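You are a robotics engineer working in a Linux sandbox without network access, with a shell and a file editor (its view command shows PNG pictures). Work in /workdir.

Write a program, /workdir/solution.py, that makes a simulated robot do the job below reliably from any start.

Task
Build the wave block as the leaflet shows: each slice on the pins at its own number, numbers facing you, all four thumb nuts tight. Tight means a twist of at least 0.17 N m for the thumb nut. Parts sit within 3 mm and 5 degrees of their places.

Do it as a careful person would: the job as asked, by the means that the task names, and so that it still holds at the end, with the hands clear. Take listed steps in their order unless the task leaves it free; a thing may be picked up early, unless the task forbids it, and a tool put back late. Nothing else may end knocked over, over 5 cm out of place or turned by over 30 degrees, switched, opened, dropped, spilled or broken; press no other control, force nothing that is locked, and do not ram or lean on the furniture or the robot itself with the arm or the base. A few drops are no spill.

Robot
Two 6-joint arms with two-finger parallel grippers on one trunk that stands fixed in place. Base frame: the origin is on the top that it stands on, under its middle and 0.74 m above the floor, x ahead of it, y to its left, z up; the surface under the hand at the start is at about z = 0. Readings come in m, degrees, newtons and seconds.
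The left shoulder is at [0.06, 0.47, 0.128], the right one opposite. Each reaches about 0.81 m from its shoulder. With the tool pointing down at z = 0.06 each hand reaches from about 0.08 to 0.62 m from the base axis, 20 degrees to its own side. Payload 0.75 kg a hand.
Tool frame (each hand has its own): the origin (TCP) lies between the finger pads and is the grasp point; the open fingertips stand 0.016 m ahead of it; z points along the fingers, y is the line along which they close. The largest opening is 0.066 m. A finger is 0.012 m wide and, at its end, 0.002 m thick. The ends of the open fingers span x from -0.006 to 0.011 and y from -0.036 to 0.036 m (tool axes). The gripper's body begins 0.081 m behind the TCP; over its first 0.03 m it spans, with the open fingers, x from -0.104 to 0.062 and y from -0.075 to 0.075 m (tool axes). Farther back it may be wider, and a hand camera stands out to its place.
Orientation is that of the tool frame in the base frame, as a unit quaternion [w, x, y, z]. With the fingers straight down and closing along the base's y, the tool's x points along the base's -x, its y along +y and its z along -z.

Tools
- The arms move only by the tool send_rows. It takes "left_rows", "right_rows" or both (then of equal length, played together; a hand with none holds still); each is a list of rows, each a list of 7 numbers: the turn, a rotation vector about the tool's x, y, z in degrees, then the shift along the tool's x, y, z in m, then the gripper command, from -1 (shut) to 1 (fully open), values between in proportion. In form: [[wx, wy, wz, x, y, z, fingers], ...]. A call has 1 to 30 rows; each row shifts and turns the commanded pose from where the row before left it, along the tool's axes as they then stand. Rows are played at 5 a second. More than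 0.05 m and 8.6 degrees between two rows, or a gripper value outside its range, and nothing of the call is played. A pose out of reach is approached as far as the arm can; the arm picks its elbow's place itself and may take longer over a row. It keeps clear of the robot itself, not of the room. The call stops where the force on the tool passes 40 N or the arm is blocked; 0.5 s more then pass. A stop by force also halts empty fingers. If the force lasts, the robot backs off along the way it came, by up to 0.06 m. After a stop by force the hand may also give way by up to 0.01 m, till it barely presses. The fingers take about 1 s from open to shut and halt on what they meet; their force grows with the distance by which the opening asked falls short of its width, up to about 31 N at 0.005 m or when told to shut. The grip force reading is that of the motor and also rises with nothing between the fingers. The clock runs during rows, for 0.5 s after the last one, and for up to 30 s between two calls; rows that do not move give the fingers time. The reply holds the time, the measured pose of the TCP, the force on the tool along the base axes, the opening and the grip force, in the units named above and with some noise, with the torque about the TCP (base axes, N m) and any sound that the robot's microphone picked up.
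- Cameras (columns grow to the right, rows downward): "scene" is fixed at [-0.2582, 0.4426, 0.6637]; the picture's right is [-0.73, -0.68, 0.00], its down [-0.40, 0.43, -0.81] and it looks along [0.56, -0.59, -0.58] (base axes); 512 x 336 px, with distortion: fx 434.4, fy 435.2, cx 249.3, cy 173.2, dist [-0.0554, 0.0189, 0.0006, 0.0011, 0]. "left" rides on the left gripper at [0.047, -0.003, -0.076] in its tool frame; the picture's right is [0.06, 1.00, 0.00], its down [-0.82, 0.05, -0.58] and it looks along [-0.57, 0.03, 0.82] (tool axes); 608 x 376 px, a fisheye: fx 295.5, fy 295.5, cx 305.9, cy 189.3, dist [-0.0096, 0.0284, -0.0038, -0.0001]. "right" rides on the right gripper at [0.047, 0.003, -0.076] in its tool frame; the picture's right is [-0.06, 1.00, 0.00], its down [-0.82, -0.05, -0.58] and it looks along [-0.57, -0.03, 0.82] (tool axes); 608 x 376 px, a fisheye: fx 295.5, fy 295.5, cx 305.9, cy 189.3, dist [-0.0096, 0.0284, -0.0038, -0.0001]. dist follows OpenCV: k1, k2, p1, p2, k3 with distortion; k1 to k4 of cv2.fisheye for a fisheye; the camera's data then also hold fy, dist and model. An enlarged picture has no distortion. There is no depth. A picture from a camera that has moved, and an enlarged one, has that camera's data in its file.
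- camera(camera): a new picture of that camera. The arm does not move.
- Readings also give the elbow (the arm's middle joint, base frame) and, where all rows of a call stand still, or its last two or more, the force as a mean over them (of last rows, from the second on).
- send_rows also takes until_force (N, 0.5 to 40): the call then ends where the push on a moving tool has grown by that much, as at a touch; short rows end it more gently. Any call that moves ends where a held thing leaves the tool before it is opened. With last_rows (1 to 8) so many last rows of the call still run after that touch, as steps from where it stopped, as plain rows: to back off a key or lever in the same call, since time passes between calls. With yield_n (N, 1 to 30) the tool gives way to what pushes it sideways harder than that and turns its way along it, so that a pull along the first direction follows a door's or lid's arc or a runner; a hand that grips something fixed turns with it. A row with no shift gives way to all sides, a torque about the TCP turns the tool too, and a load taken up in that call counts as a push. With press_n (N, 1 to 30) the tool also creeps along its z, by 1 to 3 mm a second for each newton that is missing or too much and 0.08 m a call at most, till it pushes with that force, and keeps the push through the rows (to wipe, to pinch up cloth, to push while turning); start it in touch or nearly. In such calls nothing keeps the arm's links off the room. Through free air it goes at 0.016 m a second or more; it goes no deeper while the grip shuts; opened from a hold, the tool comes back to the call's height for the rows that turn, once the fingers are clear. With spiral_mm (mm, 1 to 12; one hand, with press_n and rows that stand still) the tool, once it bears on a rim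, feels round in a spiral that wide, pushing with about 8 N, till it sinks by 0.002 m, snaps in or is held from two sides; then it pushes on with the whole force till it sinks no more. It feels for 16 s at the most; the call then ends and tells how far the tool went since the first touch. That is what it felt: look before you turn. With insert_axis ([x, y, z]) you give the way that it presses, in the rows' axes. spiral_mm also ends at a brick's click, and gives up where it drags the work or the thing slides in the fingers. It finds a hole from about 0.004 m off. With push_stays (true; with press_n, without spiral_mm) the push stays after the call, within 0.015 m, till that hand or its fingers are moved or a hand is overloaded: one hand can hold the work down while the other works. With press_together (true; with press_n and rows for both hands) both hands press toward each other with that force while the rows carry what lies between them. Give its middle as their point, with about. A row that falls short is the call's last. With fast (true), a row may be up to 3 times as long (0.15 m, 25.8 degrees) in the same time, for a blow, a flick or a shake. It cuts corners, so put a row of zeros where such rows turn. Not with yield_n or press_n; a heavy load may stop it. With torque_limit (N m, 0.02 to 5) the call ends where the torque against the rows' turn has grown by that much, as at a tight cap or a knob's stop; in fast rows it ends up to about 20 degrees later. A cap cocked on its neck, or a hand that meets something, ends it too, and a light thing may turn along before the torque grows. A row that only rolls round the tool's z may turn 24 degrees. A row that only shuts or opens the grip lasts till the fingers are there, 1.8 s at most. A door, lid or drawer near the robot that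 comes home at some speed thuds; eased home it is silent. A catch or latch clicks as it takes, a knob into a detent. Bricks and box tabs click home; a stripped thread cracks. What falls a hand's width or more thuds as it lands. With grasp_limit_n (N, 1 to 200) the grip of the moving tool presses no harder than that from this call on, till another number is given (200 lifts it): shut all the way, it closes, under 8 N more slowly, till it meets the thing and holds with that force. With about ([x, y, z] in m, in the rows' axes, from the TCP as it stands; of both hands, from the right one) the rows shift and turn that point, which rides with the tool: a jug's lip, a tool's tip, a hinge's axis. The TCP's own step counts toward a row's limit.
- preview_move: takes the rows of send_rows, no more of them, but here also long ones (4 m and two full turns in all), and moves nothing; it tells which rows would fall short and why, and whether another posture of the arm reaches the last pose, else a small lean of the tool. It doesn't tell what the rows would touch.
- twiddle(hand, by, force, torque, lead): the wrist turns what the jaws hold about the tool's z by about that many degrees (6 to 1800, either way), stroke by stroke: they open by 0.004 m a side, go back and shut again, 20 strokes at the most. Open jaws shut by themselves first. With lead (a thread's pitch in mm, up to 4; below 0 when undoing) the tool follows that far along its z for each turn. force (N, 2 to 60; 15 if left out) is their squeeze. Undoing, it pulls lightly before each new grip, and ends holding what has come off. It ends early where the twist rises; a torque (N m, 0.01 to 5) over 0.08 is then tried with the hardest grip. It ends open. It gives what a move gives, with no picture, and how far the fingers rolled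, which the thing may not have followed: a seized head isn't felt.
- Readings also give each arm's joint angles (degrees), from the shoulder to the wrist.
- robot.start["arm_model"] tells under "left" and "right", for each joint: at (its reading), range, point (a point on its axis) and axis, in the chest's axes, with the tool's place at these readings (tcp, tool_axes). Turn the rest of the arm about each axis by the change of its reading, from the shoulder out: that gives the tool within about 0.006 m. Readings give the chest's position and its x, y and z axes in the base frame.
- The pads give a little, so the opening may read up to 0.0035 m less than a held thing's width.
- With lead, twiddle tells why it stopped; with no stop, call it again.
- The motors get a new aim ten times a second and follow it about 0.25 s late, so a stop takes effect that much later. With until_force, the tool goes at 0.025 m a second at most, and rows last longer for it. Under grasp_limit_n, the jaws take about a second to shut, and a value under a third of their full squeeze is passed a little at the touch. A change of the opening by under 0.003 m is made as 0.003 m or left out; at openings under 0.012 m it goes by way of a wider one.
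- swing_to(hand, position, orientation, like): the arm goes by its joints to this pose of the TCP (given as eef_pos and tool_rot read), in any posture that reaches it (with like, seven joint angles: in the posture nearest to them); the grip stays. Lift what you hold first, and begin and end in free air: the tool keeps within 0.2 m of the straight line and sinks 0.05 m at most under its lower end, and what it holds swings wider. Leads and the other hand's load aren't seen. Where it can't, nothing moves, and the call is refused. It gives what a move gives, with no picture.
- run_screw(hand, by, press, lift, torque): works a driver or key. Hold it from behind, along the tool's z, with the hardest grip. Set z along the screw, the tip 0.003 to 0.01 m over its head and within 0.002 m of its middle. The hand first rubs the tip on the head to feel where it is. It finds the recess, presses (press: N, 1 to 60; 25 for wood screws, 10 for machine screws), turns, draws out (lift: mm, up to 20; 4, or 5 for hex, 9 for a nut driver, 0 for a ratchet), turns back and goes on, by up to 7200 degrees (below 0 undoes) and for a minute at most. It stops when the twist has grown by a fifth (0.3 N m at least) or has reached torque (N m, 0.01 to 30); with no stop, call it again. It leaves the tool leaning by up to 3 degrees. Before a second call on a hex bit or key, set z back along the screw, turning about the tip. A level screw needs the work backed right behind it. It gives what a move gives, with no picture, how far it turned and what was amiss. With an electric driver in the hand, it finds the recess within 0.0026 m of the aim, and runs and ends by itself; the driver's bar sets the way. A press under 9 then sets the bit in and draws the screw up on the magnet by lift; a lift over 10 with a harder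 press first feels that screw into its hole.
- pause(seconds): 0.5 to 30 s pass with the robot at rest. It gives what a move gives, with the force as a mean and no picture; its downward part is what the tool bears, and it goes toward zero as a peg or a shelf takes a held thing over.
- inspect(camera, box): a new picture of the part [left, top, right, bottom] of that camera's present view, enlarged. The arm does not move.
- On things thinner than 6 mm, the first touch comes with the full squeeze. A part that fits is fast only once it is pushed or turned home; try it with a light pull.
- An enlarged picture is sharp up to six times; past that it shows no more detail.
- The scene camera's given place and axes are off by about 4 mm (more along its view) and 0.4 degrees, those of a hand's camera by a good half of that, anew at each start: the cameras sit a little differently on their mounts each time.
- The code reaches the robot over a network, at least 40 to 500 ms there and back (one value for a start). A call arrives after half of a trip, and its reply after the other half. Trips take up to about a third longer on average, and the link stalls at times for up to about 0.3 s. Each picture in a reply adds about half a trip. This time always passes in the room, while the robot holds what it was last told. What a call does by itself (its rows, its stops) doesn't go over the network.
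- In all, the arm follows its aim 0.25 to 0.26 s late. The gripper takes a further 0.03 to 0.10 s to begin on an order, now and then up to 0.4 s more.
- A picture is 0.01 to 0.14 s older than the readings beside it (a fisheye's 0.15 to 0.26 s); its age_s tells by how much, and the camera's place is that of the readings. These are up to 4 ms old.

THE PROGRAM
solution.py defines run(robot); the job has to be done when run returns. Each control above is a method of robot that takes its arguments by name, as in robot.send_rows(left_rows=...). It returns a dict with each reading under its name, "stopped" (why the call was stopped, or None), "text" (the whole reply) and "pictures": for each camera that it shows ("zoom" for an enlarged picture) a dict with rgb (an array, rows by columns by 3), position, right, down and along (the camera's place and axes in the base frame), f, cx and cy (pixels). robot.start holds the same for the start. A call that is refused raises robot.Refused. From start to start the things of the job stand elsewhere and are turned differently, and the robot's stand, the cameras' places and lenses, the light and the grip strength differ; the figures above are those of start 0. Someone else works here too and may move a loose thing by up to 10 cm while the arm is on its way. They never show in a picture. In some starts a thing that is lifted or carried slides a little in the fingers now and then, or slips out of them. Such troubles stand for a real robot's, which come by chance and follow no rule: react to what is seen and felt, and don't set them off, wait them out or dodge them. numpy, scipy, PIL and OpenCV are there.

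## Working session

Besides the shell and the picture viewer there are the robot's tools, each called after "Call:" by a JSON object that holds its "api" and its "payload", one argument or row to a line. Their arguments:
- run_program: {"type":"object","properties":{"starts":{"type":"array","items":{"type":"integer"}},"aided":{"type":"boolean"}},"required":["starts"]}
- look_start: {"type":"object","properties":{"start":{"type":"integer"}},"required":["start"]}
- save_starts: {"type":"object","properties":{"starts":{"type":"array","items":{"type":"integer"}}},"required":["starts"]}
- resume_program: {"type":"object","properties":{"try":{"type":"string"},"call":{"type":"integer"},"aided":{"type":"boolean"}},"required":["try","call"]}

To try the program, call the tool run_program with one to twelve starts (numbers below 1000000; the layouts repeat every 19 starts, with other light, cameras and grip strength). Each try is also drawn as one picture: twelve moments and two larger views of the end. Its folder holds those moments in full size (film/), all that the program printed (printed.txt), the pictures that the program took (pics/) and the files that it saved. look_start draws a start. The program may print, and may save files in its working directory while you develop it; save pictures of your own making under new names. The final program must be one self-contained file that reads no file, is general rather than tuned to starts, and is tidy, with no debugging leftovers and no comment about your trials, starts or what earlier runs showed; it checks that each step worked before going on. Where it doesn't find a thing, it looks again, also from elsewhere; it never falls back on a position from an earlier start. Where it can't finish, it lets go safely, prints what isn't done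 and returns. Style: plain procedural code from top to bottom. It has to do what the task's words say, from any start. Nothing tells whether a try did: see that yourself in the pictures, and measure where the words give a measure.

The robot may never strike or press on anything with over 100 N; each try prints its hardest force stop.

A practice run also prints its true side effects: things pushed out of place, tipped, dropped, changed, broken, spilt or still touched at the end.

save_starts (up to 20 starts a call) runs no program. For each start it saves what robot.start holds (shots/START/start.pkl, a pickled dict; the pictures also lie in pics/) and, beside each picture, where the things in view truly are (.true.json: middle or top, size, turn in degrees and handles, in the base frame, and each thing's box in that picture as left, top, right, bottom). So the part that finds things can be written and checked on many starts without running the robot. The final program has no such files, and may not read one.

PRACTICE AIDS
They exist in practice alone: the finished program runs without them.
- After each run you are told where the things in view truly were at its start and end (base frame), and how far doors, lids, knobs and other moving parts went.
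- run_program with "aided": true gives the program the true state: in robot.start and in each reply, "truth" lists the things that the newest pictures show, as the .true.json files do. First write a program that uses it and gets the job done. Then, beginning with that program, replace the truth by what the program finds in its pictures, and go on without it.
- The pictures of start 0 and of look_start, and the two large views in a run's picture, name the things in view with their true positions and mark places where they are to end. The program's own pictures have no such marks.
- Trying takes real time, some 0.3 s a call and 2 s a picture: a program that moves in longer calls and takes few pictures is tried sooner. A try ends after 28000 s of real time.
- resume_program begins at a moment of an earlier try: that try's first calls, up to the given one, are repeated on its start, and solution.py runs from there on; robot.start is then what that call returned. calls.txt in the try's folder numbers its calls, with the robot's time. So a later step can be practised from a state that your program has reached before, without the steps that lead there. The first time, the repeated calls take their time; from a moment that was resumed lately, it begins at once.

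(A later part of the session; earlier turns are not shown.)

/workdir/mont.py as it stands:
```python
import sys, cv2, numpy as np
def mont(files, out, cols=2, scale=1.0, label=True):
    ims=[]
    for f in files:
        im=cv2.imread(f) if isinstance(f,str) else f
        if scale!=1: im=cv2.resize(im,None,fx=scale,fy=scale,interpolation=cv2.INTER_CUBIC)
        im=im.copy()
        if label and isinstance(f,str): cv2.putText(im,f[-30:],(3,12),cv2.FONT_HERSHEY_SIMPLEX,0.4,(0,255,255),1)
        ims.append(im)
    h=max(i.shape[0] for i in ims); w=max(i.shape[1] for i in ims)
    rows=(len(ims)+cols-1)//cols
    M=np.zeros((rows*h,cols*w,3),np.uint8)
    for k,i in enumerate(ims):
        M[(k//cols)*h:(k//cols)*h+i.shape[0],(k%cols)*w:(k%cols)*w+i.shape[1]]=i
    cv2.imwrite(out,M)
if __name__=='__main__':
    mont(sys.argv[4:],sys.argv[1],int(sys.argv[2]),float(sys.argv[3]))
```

View /workdir/v/c.png

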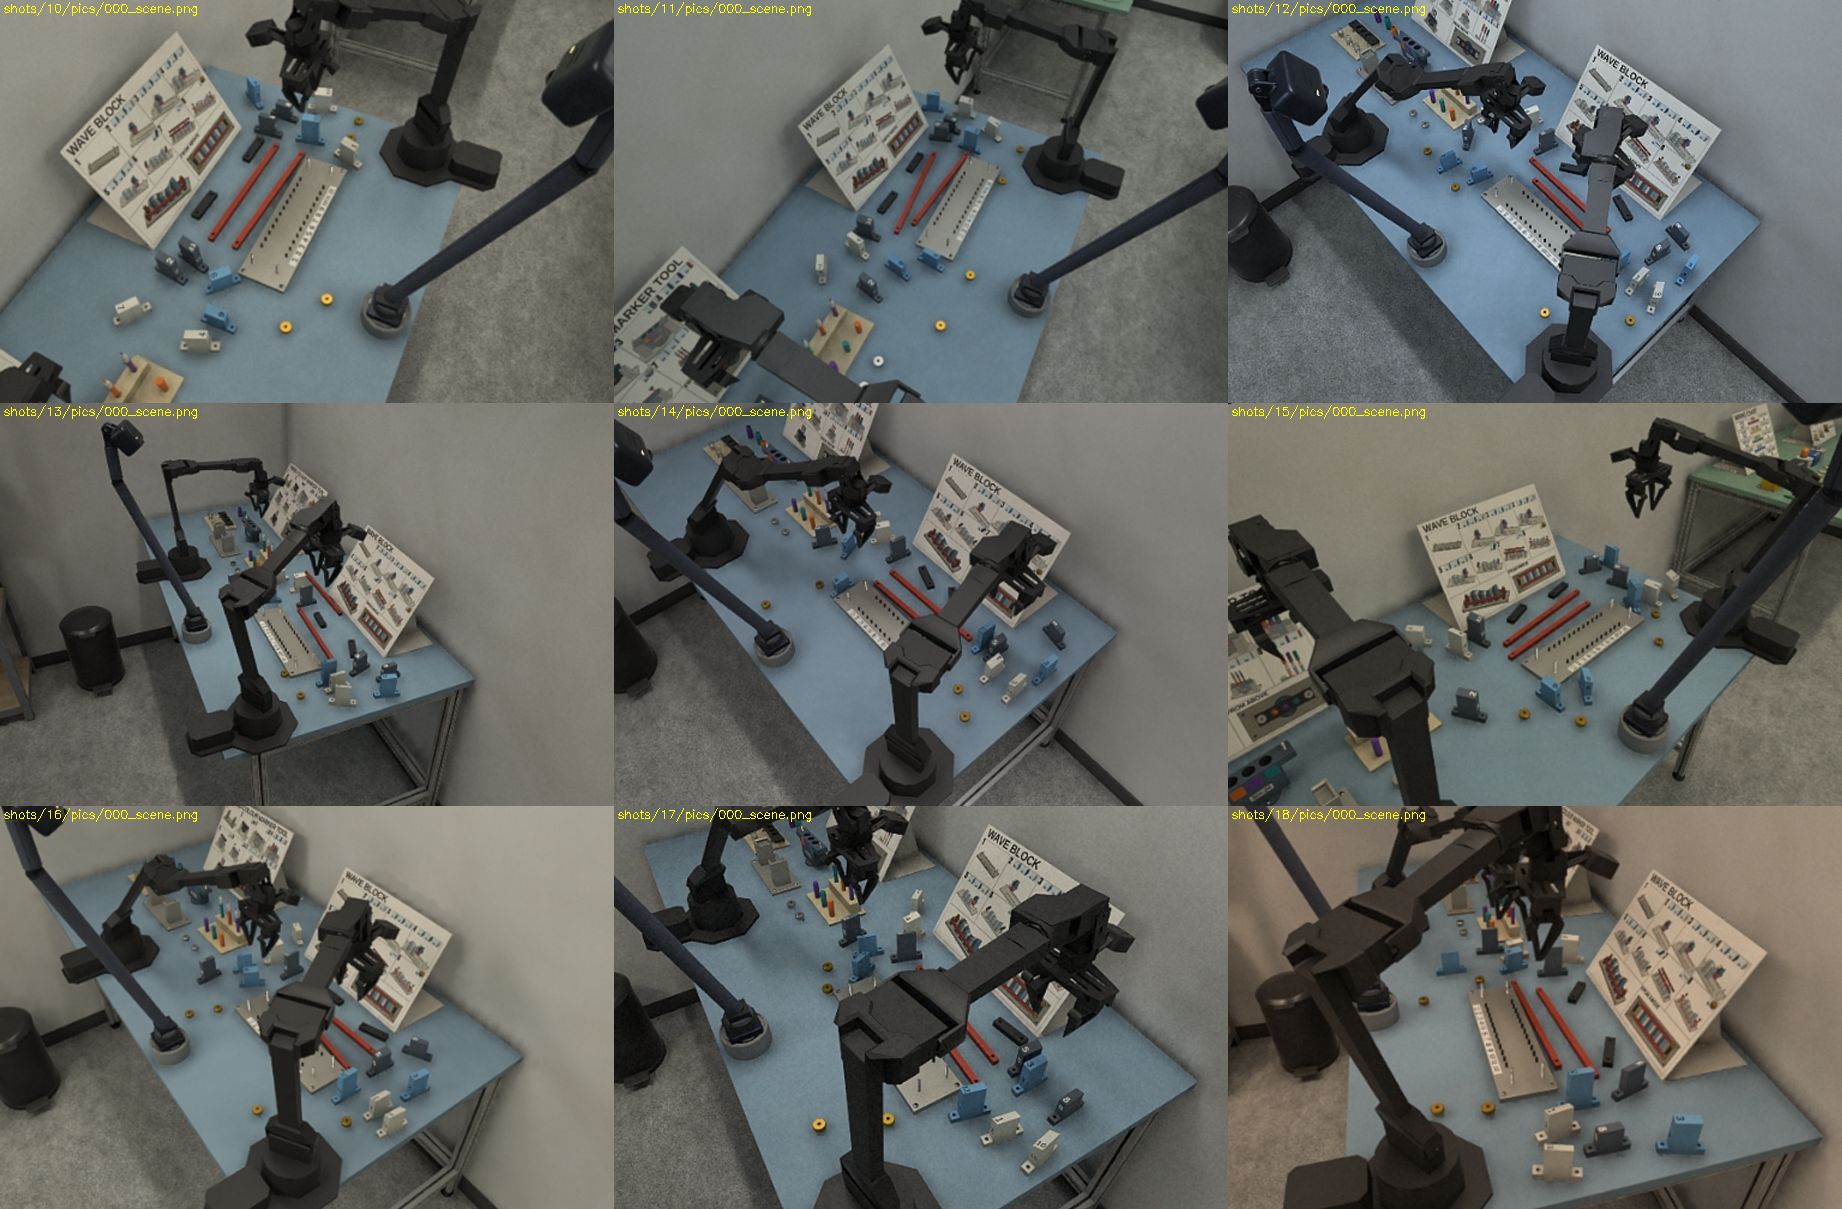

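```bash
cd /workdir; cat > solution.py <<'EOF'
import numpy as np, time
def run(robot):
    t=time.time()
    r=robot.inspect(camera='scene',box=[88,40,248,200]); print(r['text'], r['pictures'].keys(), {k:(v if k!='rgb' else v.shape) for k,v in r['pictures']['zoom'].items()})
    for b in ([90,60,175,130],[150,40,235,110],[115,120,200,190],[165,90,250,160],[195,140,320,255]):
        r=robot.inspect(camera='scene',box=b)
    r=robot.send_rows(right_rows=[[0,0,0,0,0.02,0,1]]*5); print(r['text'], r['pictures'].keys())
    r=robot.send_rows(left_rows=[[0,0,0,0,-0.02,0,1]]*5); print(r['text'], r['pictures'].keys())
    r=robot.camera(camera='right'); print(r['text'], r['pictures'].keys())
    r=robot.inspect(camera='right',box=[200,100,400,300]); print(r['text'], r['pictures'].keys(), {k:(v if k!='rgb' else v.shape) for k,v in r['pictures']['zoom'].items()})
    r=robot.pause(seconds=0.5); print(r['text'], r['pictures'].keys())
    r=robot.preview_move(right_rows=[[0,0,0,0,0.2,0,1],[0,0,90,0,0,0,1],[0,0,90,0,0,0,1],[0,0,90,0,0,0,1]]); print(r)
    print([k for k in dir(robot) if not k.startswith('_')])
EOF
```

```text
(no output)
```

Call:
{"api": "run_program", "payload": {
  "starts": [2],
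  "aided": true
}}

```text
start 2: the program ran to its end; ended at 6 s after 12 calls; force stops 0; side effects: none; picture: runs/002_start2/film.png
truly, at the start (base frame, m): contour slice middle [0.327, -0.443, 0.036], turned -124.0 degrees; contour slice middle [0.262, 0.236, 0.039], turned -89.0 degrees; contour slice middle [0.466, -0.471, 0.039], turned -95.0 degrees; contour slice middle [0.507, 0.151, 0.038], turned -104.0 degrees; contour slice middle [0.446, -0.35, 0.035], turned -87.0 degrees; contour slice middle [0.227, 0.096, 0.031], turned -108.0 degrees; contour slice middle [0.381, 0.259, 0.028], turned -88.0 degrees; contour slice middle [0.429, -0.428, 0.029], turned -99.0 degrees; contour slice middle [0.254, 0.165, 0.033], turned -120.0 degrees; contour slice middle [0.25, -0.368, 0.038], turned -85.0 degrees; contour slice middle [0.464, 0.104, 0.043], turned -84.0 degrees; contour slice middle [0.35, -0.348, 0.046], turned -104.0 degrees; spacer block middle [0.471, 0.001, 0.008], turned 3.0 degrees; clamp bar middle [0.368, -0.129, 0.008], turned -89.0 degrees; spacer block middle [0.474, -0.258, 0.008], turned 0.0 degrees; clamp bar middle [0.415, -0.133, 0.008], turned -85.0 degrees
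truly, at the end (base frame, m): contour slice middle [0.327, -0.443, 0.036], turned -124.0 degrees; contour slice middle [0.262, 0.236, 0.039], turned -89.0 degrees; contour slice middle [0.466, -0.471, 0.039], turned -95.0 degrees; contour slice middle [0.507, 0.151, 0.038], turned -104.0 degrees; contour slice middle [0.446, -0.35, 0.035], turned -87.0 degrees; contour slice middle [0.227, 0.096, 0.031], turned -108.0 degrees; contour slice middle [0.381, 0.259, 0.028], turned -88.0 degrees; contour slice middle [0.429, -0.428, 0.029], turned -99.0 degrees; contour slice middle [0.254, 0.165, 0.033], turned -120.0 degrees; contour slice middle [0.25, -0.368, 0.038], turned -85.0 degrees; contour slice middle [0.464, 0.104, 0.043], turned -84.0 degrees; contour slice middle [0.35, -0.348, 0.046], turned -104.0 degrees; spacer block middle [0.471, 0.001, 0.008], turned 3.0 degrees; clamp bar middle [0.368, -0.129, 0.008], turned -89.0 degrees; spacer block middle [0.474, -0.258, 0.008], turned 0.0 degrees; clamp bar middle [0.415, -0.133, 0.008], turned -85.0 degrees
 m and 0.0 degrees; no clear posture reaches the last pose from here; it does with the tool turned by [21.0, -21.0, 0.0] degrees about the base axes)', 'truth': [{'name': 'contour slice', 'centre': [0.327, -0.443, 0.036], 'size': [0.018, 0.078, 0.073], 'yaw': -124.0, 'tilt': 0, 'foot_top_z': [0.0, 0.073]}, {'name': 'contour slice', 'centre': [0.262, 0.236, 0.039], 'size': [0.018, 0.078, 0.077], 'yaw': -89.0, 'tilt': 0, 'foot_top_z': [0.0, 0.077]}, {'name': 'contour slice', 'centre': [0.466, -0.471, 0.039], 'size': [0.018, 0.078, 0.078], 'yaw': -95.0, 'tilt': 0, 'foot_top_z': [0.0, 0.078]}, {'name': 'contour slice', 'centre': [0.507, 0.151, 0.038], 'size': [0.018, 0.078, 0.076], 'yaw': -104.0, 'tilt': 0, 'foot_top_z':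 [0.0, 0.076]}, {'name': 'contour slice', 'centre': [0.446, -0.35, 0.035], 'size': [0.018, 0.078, 0.07], 'yaw': -87.0, 'tilt': 0, 'foot_top_z': [0.0, 0.071]}, {'name': 'contour slice', 'centre': [0.227, 0.096, 0.031], 'size': [0.018, 0.078, 0.063], 'yaw': -108.0, 'tilt': 0, 'foot_top_z': [0.0, 0.063]}, {'name': 'contour slice', 'centre': [0.381, 0.259, 0.028], 'size': [0.018, 0.078, 0.057], 'yaw': -88.0, 'tilt': 0, 'foot_top_z': [0.0, 0.057]}, {'name': 'contour slice', 'centre': [0.429, -0.428, 0.029], 'size': [0.018, 0.078, 0.058], 'yaw': -99.0, 'tilt': 0, 'foot_top_z': [0.0, 0.058]}, {'name': 'contour slice', 'centre': [0.254, 0.165, 0.033], 'size': [0.018, 0.078, 0.066], 'yaw': -120.0, 'tilt': 0, 'foot_top_z': [0.0, 0.066]}, {'name': 'contour slice', 'centre': [0.25, -0.368, 0.038], 'size': [0.018, 0.078, 0.076], 'yaw': -85.0, 'tilt': 0, 'foot_top_z': [0.0, 0.076]}, {'name': 'contour slice', 'centre': [0.464, 0.104, 0.043], 'size': [0.018, 0.078, 0.086], 'yaw': -84.0, 'tilt': 0, 'foot_top_z': [0.0, 0.086]}, {'name': 'contour slice', 'centre': [0.35, -0.348, 0.046], 'size': [0.018, 0.078, 0.091], 'yaw': -104.0, 'tilt': 0, 'foot_top_z': [0.0, 0.091]}, {'name': 'spacer block', 'centre': [0.471, 0.001, 0.008], 'size': [0.022, 0.082, 0.015], 'yaw': 3.0, 'tilt': 0, 'foot_top_z': [0.0, 0.015]}, {'name': 'clamp bar', 'centre': [0.368, -0.129, 0.008], 'size': [0.326, 0.014, 0.015], 'yaw': -89.0, 'tilt': 0, 'foot_top_z': [0.0, 0.015]}, {'name': 'spacer block', 'centre': [0.474, -0.258, 0.008], 'size': [0.022, 0.082, 0.015], 'yaw': 0.0, 'tilt': 0, 'foot_top_z': [0.0, 0.015]}, {'name': 'clamp bar', 'centre': [0.415, -0.133, 0.008], 'size': [0.326, 0.014, 0.015], 'yaw': -85.0, 'tilt': 0, 'foot_top_z': [0.0, 0.015]}], 'pictures': {}}
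['Refused', 'start']
```

```bash
cd /workdir; ls -R runs/002_start2 | head -60; cut -c1-700 runs/002_start2/printed.txt; cat runs/002_start2/calls.txt
```

```text
runs/002_start2:
calls.txt
film
film.png
pics
printed.txt
solution.py

runs/002_start2/film:
00_0s.png
01_0s.png
02_0s.png
03_6s.png
04_6s.png
05_6s.png
06_6s.png
07_6s.png
08_6s.png
09_6s.png
10_6s.png
11_6s.png

runs/002_start2/pics:
000_left.json
000_left.png
000_right.json
000_right.png
000_scene.json
000_scene.png
001_zoom.json
001_zoom.png
002_zoom.json
002_zoom.png
003_zoom.json
003_zoom.png
004_zoom.json
004_zoom.png
005_zoom.json
005_zoom.png
006_zoom.json
006_zoom.png
009_right.json
009_right.png
010_zoom.json
010_zoom.png
2.06 times; it has an f, cx and cy of its own dict_keys(['zoom']) {'position': array([-0.2163,  0.5045,  0.8844]), 'right': array([-0.7808, -0.6248,  0.    ]), 'down': array([-0.4348,  0.5434, -0.7181]), 'along': array([ 0.4487, -0.5607, -0.6959]), 'f': 893.8, 'cx': 425.5, 'cy': 277.2, 'age_s': 0.043, 'rgb': (333, 512, 3)}
t: 2.8
left_eef_pos: [0.3968, 0.4688, 0.2822]
left_tool_rot: [-0.004, 0.0, 1.0, 0.002]
left_wrist_force: [1.3, -1.0, 2.4]
left_torque: [-0.04, 0.15, -0.03]
left_finger_gap: 0.066
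left_grasp_force: 0.0
left_joint angles: [0.3, -3.2, 0.0, 83.4, -0.2, 100.3, 0.2]
left_elbow: [0.103, 0.4701, 0.4308]
right_eef_pos: [0.3045, -0.1888, 0.287]
right_tool_rot: [-0.002, -0.002, 1.0, -0.002]
right_wrist_force: [-5.5, -6.4, -6.2]
right_torque: [0.15, -0.07, 0.02]
right_finger_gap: 0.066
right_grasp_force: 0.2
right_joint angles: [49.0, 4.0, 0.0, 73.7, 0.0, 102.5, 48.8]
right_elbow: [0.113, -0.409, 0.423]
right joints allow a turn about the tool's z of: [120.0, -220.0]
chest position: [-0.0001, 0.0002, 0.1281]
chest axes: [[1.0, 0.0, 0.0], [0.0, 1.0, 0.0], [0.0, 0.0, 1.0]] dict_keys([])
t: 4.4
left_eef_pos: [0.3945, 0.3713, 0.2838]
left_tool_rot: [0.0, -0.001, 1.0, 0.003]
left_wrist_force: [-7.6, 2.9, -5.1]
left_torque: [-0.05, -0.19, 0.02]
left_finger_gap: 0.066
left_grasp_force: 0.0
left_joint angles: [16.6, -1.0, 0.0, 80.6, -0.3, 100.6, 16.6]
left_elbow: [0.1121, 0.4539, 0.429]
right_eef_pos: [0.3048, -0.1879, 0.2875]
right_tool_rot: [-0.001, -0.002, 1.0, -0.002]
right_wrist_force: [-4.7, -5.5, -5.3]
right_torque: [0.17, -0.08, 0.02]
right_finger_gap: 0.066
right_grasp_force: 0.0
right_joint angles: [49.1, 4.2, 0.0, 73.5, 0.0, 102.6, 48.9]
right_elbow: [0.113, -0.409, 0.423]
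left joints allow a turn about the tool's z of: [190.0, -150.0]
chest position: [-0.0001, 0.0002, 0.1281]
chest axes: [[1.0, 0.0, 0.0], [0.0, 1.0, 0.0], [0.0, 0.0, 1.0]] dict_keys([])
taken dict_keys(['right'])
2.77 times; it has an f, cx and cy of its own dict_keys(['zoom']) {'position': array([ 0.2588, -0.1844,  0.3632]), 'right': array([ 0.0574,  0.9983, -0.0044]), 'down': array([ 0.8178, -0.0445,  0.5738]), 'along': array([ 0.5727, -0.0366, -0.819 ]), 'f': 819.8, 'cx': 323.3, 'cy': 268.7, 'age_s': 0.208, 'rgb': (608, 608, 3)}
t: 5.8
left_eef_pos: [0.3946, 0.3708, 0.284]
left_tool_rot: [0.001, 0.0, 1.0, 0.003]
left_wrist_force: [-5.8, 3.0, -4.3]
left_mean force: [-6.6, 2.17, -4.95]
left_torque: [-0.09, -0.17, -0.03]
left_finger_gap: 0.066
left_grasp_force: 0.1
left_joint angles: [16.7, -1.0, 0.0, 80.5, -0.3, 100.6, 16.6]
left_elbow: [0.1121, 0.4539, 0.429]
right_eef_pos: [0.3048, -0.1877, 0.2878]
right_tool_rot: [-0.001, -0.002, 1.0, -0.002]
right_wrist_force: [-3.9, -5.8, -4.6]
right_mean force: [-4.23, -5.46, -5.17]
right_torque: [0.11, -0.06, 0.02]
right_finger_gap: 0.066
right_grasp_force: 0.1
right_joint angles: [49.1, 4.2, 0.0, 73.4, 0.0, 102.6, 48.9]
right_elbow: [0.113, -0.409, 0.423]
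chest position: [-0.0001, 0.0002, 0.1281]
chest axes: [[1.0, 0.0, 0.0], [0.0, 1.0, 0.0], [0.0, 0.0, 1.0]] dict_keys([])
{'stopped': None, 'text': 'right hand would fall short: row 1, 2, 3, 4 (row 1: joint 5 at its end (1 is at the shoulder); short by 0.064 m and 0.0 degrees; no clear posture reaches the last pose from here; it does with the tool turned by [21.0, -21.0, 0.0] degrees about the base axes)', 'right hand would fall short': 'row 1, 2, 3, 4 (row 1: joint 5 at its end (1 is at the shoulder); short by 0.064 m and 0.0 degrees; no clear posture reaches the last pose from here; it does with the tool turned by [21.0, -21.0, 0.0] degrees about the base axes)', 'truth': [{'name': 'contour slice', 'centre': [0.327, -0.443, 0.036], 'size': [0.018, 0.078, 0.073], 'yaw': -124.0, 'tilt': 0, 'foot_top_z': [0.0, 0
['Refused', 'start']
1 0.1 s inspect
2 0.3 s inspect
3 0.6 s inspect
4 0.7 s inspect
5 0.9 s inspect
6 1.1 s inspect
7 2.8 s send_rows
8 4.4 s send_rows
9 4.5 s camera
10 4.6 s inspect
11 5.8 s pause
12 5.9 s preview_move
```

```bash
cd /workdir; python3 mont.py v/a.png 2 1.6 runs/002_start2/pics/00{1,2,3,4,5,6}_zoom.png
```

```text
(no output)
```

View /workdir/v/a.png

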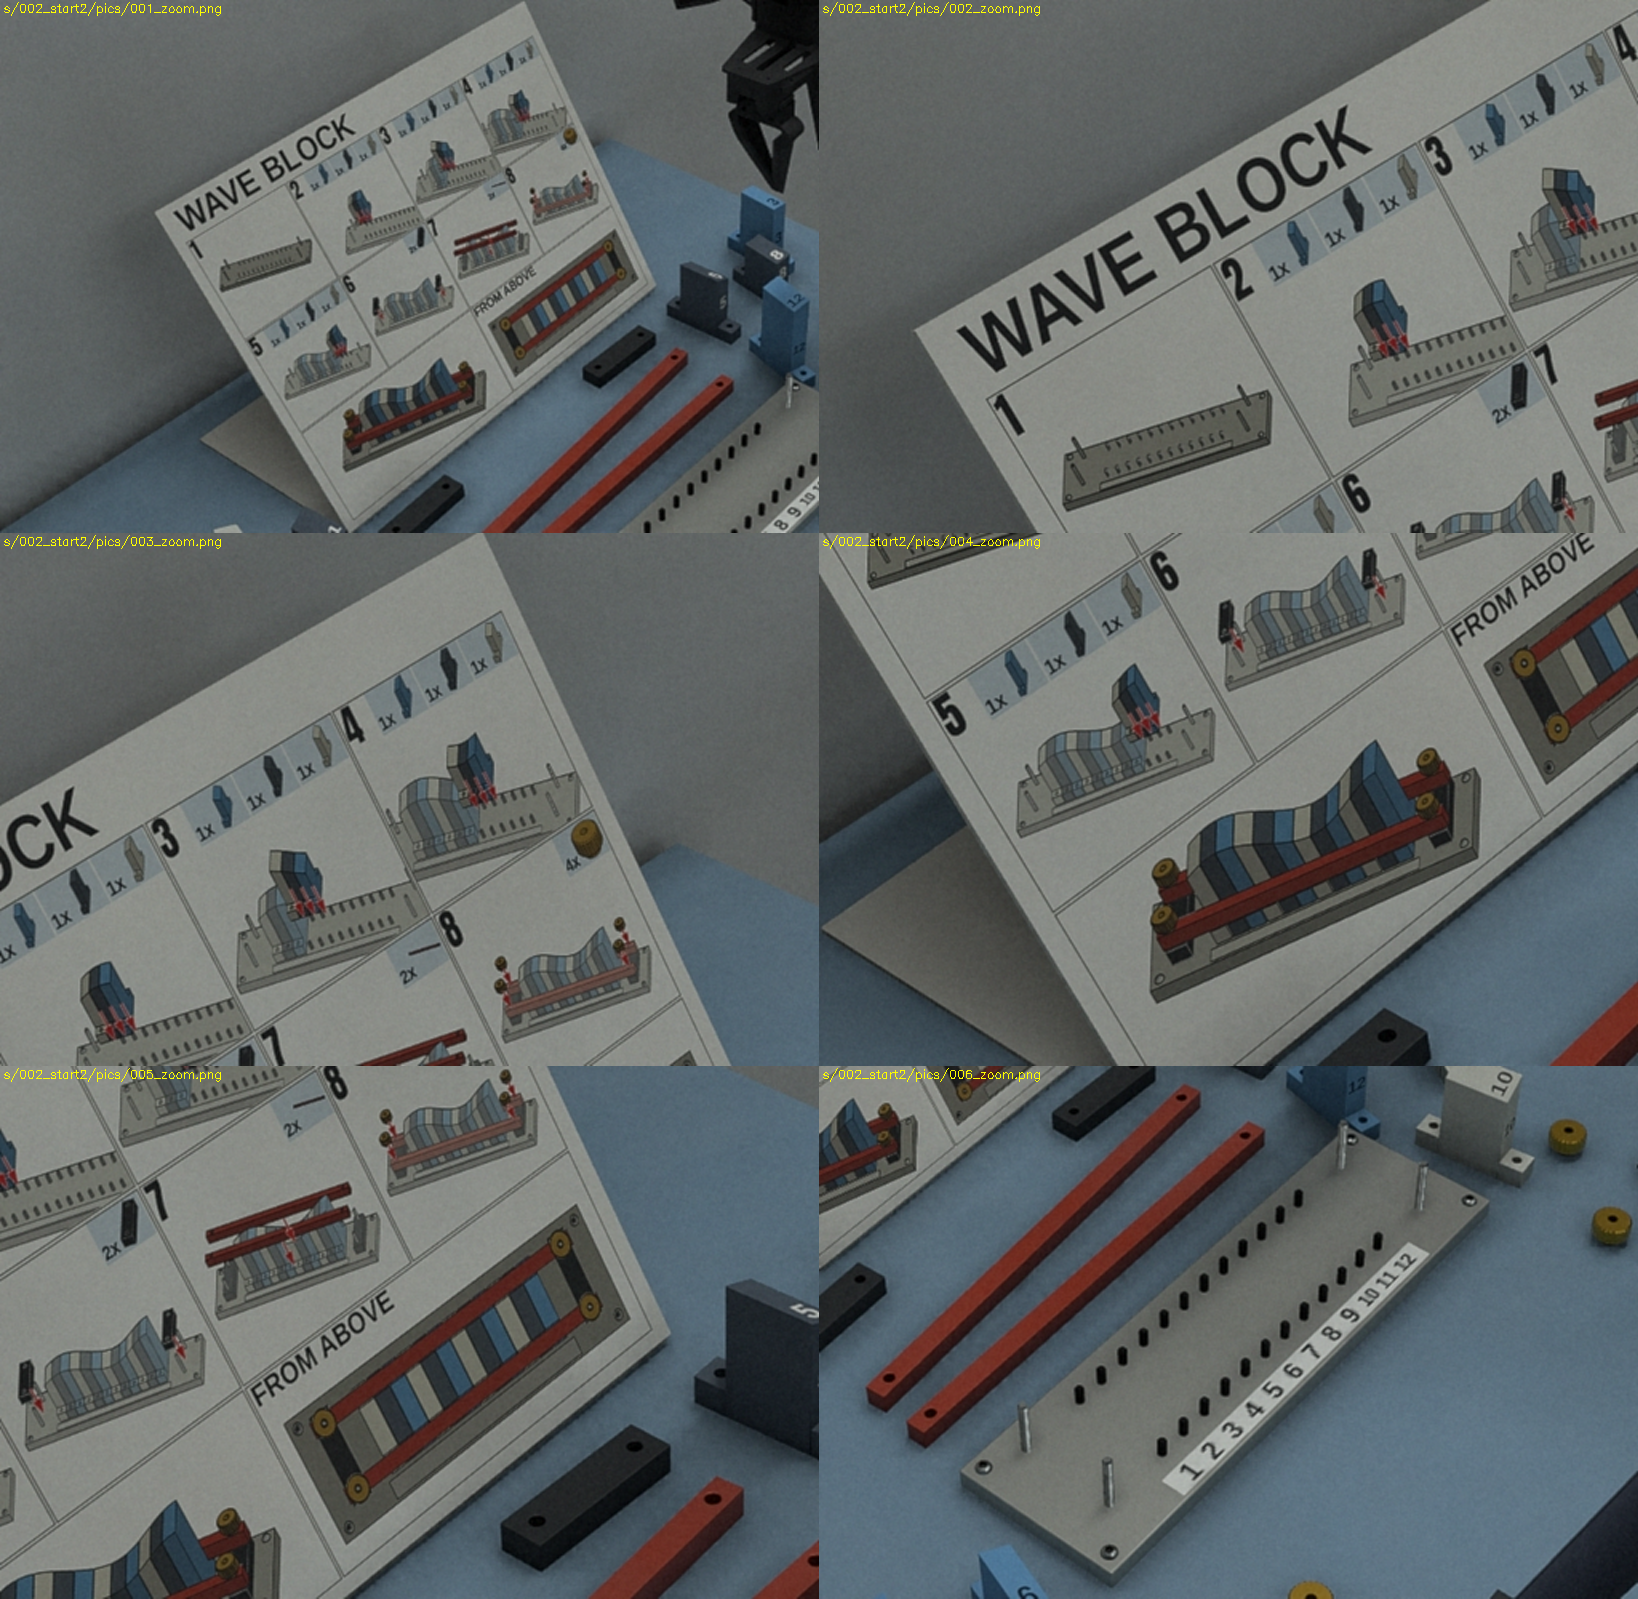

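View /workdir/runs/002_start2/film.png

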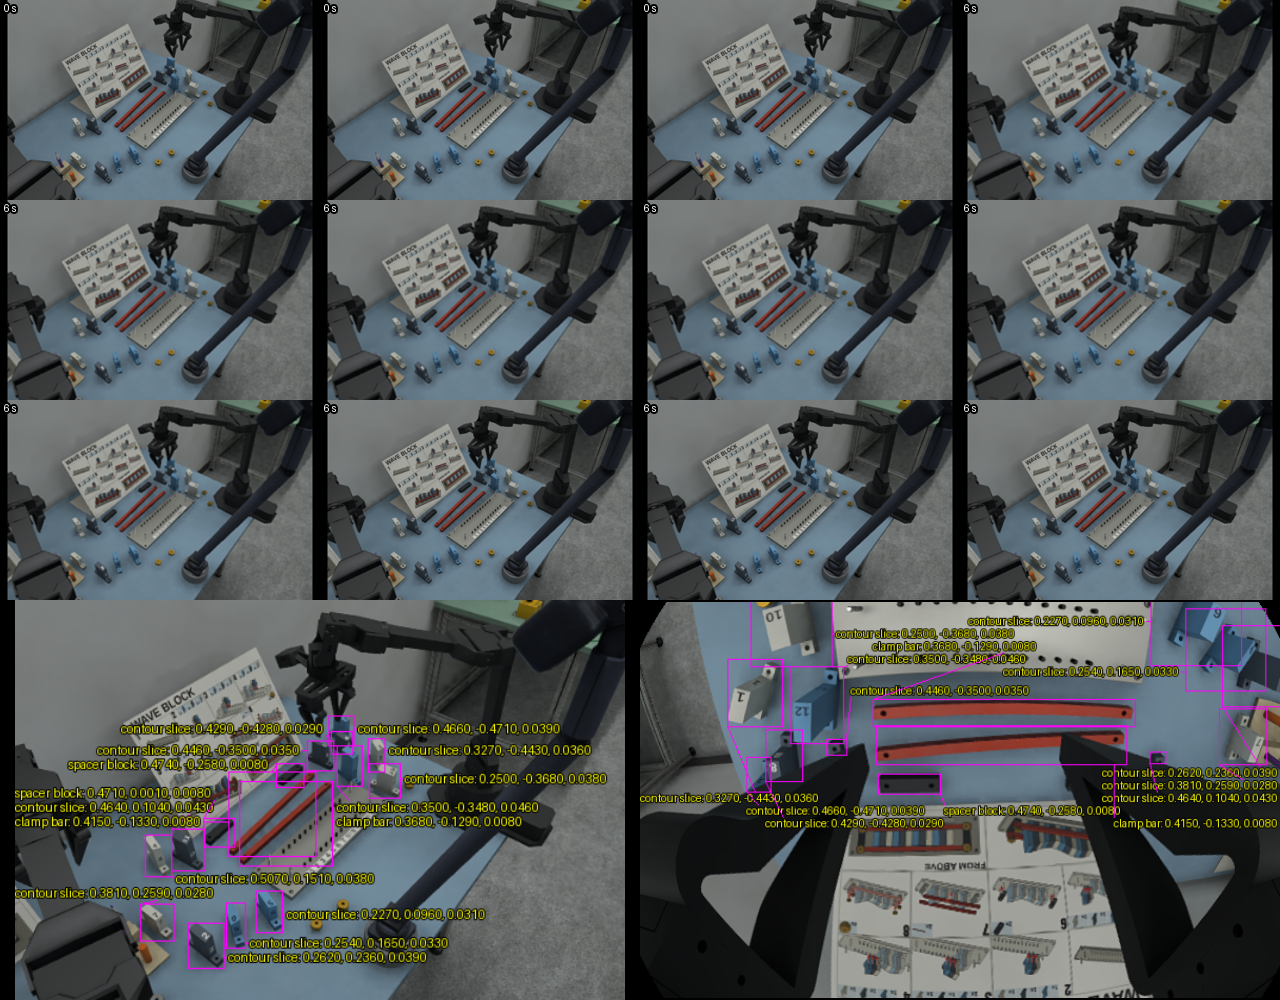

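```bash
cd /workdir; cat > base0.py <<'EOF'
import numpy as np, time, pickle
from scipy.spatial.transform import Rotation as Rot
LOG=[]
def quat_R(q): return Rot.from_quat([q[1],q[2],q[3],q[0]]).as_matrix()
def R_quat(R):
    q=Rot.from_matrix(R).as_quat(); return [float(q[3]),float(q[0]),float(q[1]),float(q[2])]
DOWN=np.diag([-1.,1,-1])
def rz(a): return Rot.from_euler('z',a,degrees=True).as_matrix()
def ry(a): return Rot.from_euler('y',a,degrees=True).as_matrix()
def rx(a): return Rot.from_euler('x',a,degrees=True).as_matrix()
S={}
def call(robot,name,**k):
    r=getattr(robot,name)(**k)
    if 't' in r: S['last']=r
    e={a:b for a,b in r.items() if a not in('pictures','text')}
    e['call']=name; e['args']=k; e['text']=r['text'][-400:]
    e['pictures']={c:{a:b for a,b in p.items() if a!='rgb'} for c,p in r['pictures'].items()}
    e['state']={a:b for a,b in S['last'].items() if a not in('pictures','text','truth','arm_model')}
    LOG.append(e)
    return r
def pose(h):
    r=S['last']; return np.array(r[h+'_eef_pos']),quat_R(r[h+'_tool_rot'])
def rows_to(p0,R0,p,R,g,step=0.03,turn=8.0):
    rv=Rot.from_matrix(R0.T@R).as_rotvec()
    n=int(max(1,np.ceil(np.linalg.norm(p-p0)/step),np.ceil(np.degrees(np.linalg.norm(rv))/turn)))
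    rows=[]
    for i in range(n):
        Ri=R0@Rot.from_rotvec(rv*i/n).as_matrix()
        rows.append([*map(float,np.degrees(rv/n)),*map(float,Ri.T@(p-p0)/n),float(g)])
    return rows
def move(robot,h,p,R,g=1,step=0.03,still=0,**k):
    p0,R0=pose(h)
    rows=rows_to(p0,R0,np.array(p,float),R,g,step)+[[0,0,0,0,0,0,g]]*still
    while rows:
        r=call(robot,'send_rows',**{h+'_rows':rows[:30]},**k); rows=rows[30:]
        if r['stopped']: print('stopped',r['stopped']); break
    p1,R1=pose(h)
    print(h,'err',np.round((p1-p)*1000,1),np.round(np.degrees(Rot.from_matrix(R1@R.T).as_rotvec()),2),r[h+'_joint angles'],r[h+'_wrist_force'])
    return r
def dump(robot):
    pickle.dump({'log':LOG,'start':{a:b for a,b in robot.start.items() if a!='pictures'}},open('log.pkl','wb'))
EOF
cat base0.py > solution.py; cat >> solution.py <<'EOF'
import os
def run(robot):
    S['last']=robot.start
    print(os.getcwd(),os.cpu_count())
    t=time.time()
    for (x,y,z,yaw,tilt) in [(0.24,-0.13,0.20,0,0),(0.24,-0.13,0.20,0,20),(0.26,-0.13,0.13,0,20),(0.24,-0.03,0.12,0,0),(0.24,-0.23,0.12,0,0),(0.26,-0.2,0.16,45,0),(0.26,-0.2,0.16,90,0),(0.26,-0.1,0.13,90,0),(0.26,-0.28,0.13,90,0),(0.26,-0.28,0.2,90,20),(0.26,-0.05,0.2,-45,0),(0.26,-0.05,0.15,-90,0),(0.26,-0.15,0.15,-90,0),(0.24,-0.13,0.20,0,0),(0.3,-0.42,0.22,0,0)]:
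        move(robot,'right',[x,y,z],rz(yaw)@ry(tilt)@DOWN,still=1)
        call(robot,'camera',camera='right')
    for (x,y,z,yaw,tilt) in [(0.24,0.15,0.22,0,0),(0.24,0.0,0.20,0,0),(0.24,-0.04,0.13,0,0),(0.26,0.0,0.16,-45,0),(0.26,0.0,0.16,-90,0),(0.26,0.1,0.16,-90,0),(0.26,0.1,0.22,-90,-15),(0.24,0.0,0.20,0,0)]:
        move(robot,'left',[x,y,z],rz(yaw)@ry(tilt)@DOWN,still=1)
        call(robot,'camera',camera='left')
    print('real',time.time()-t)
    dump(robot)
EOF
```

```text
(no output)
```

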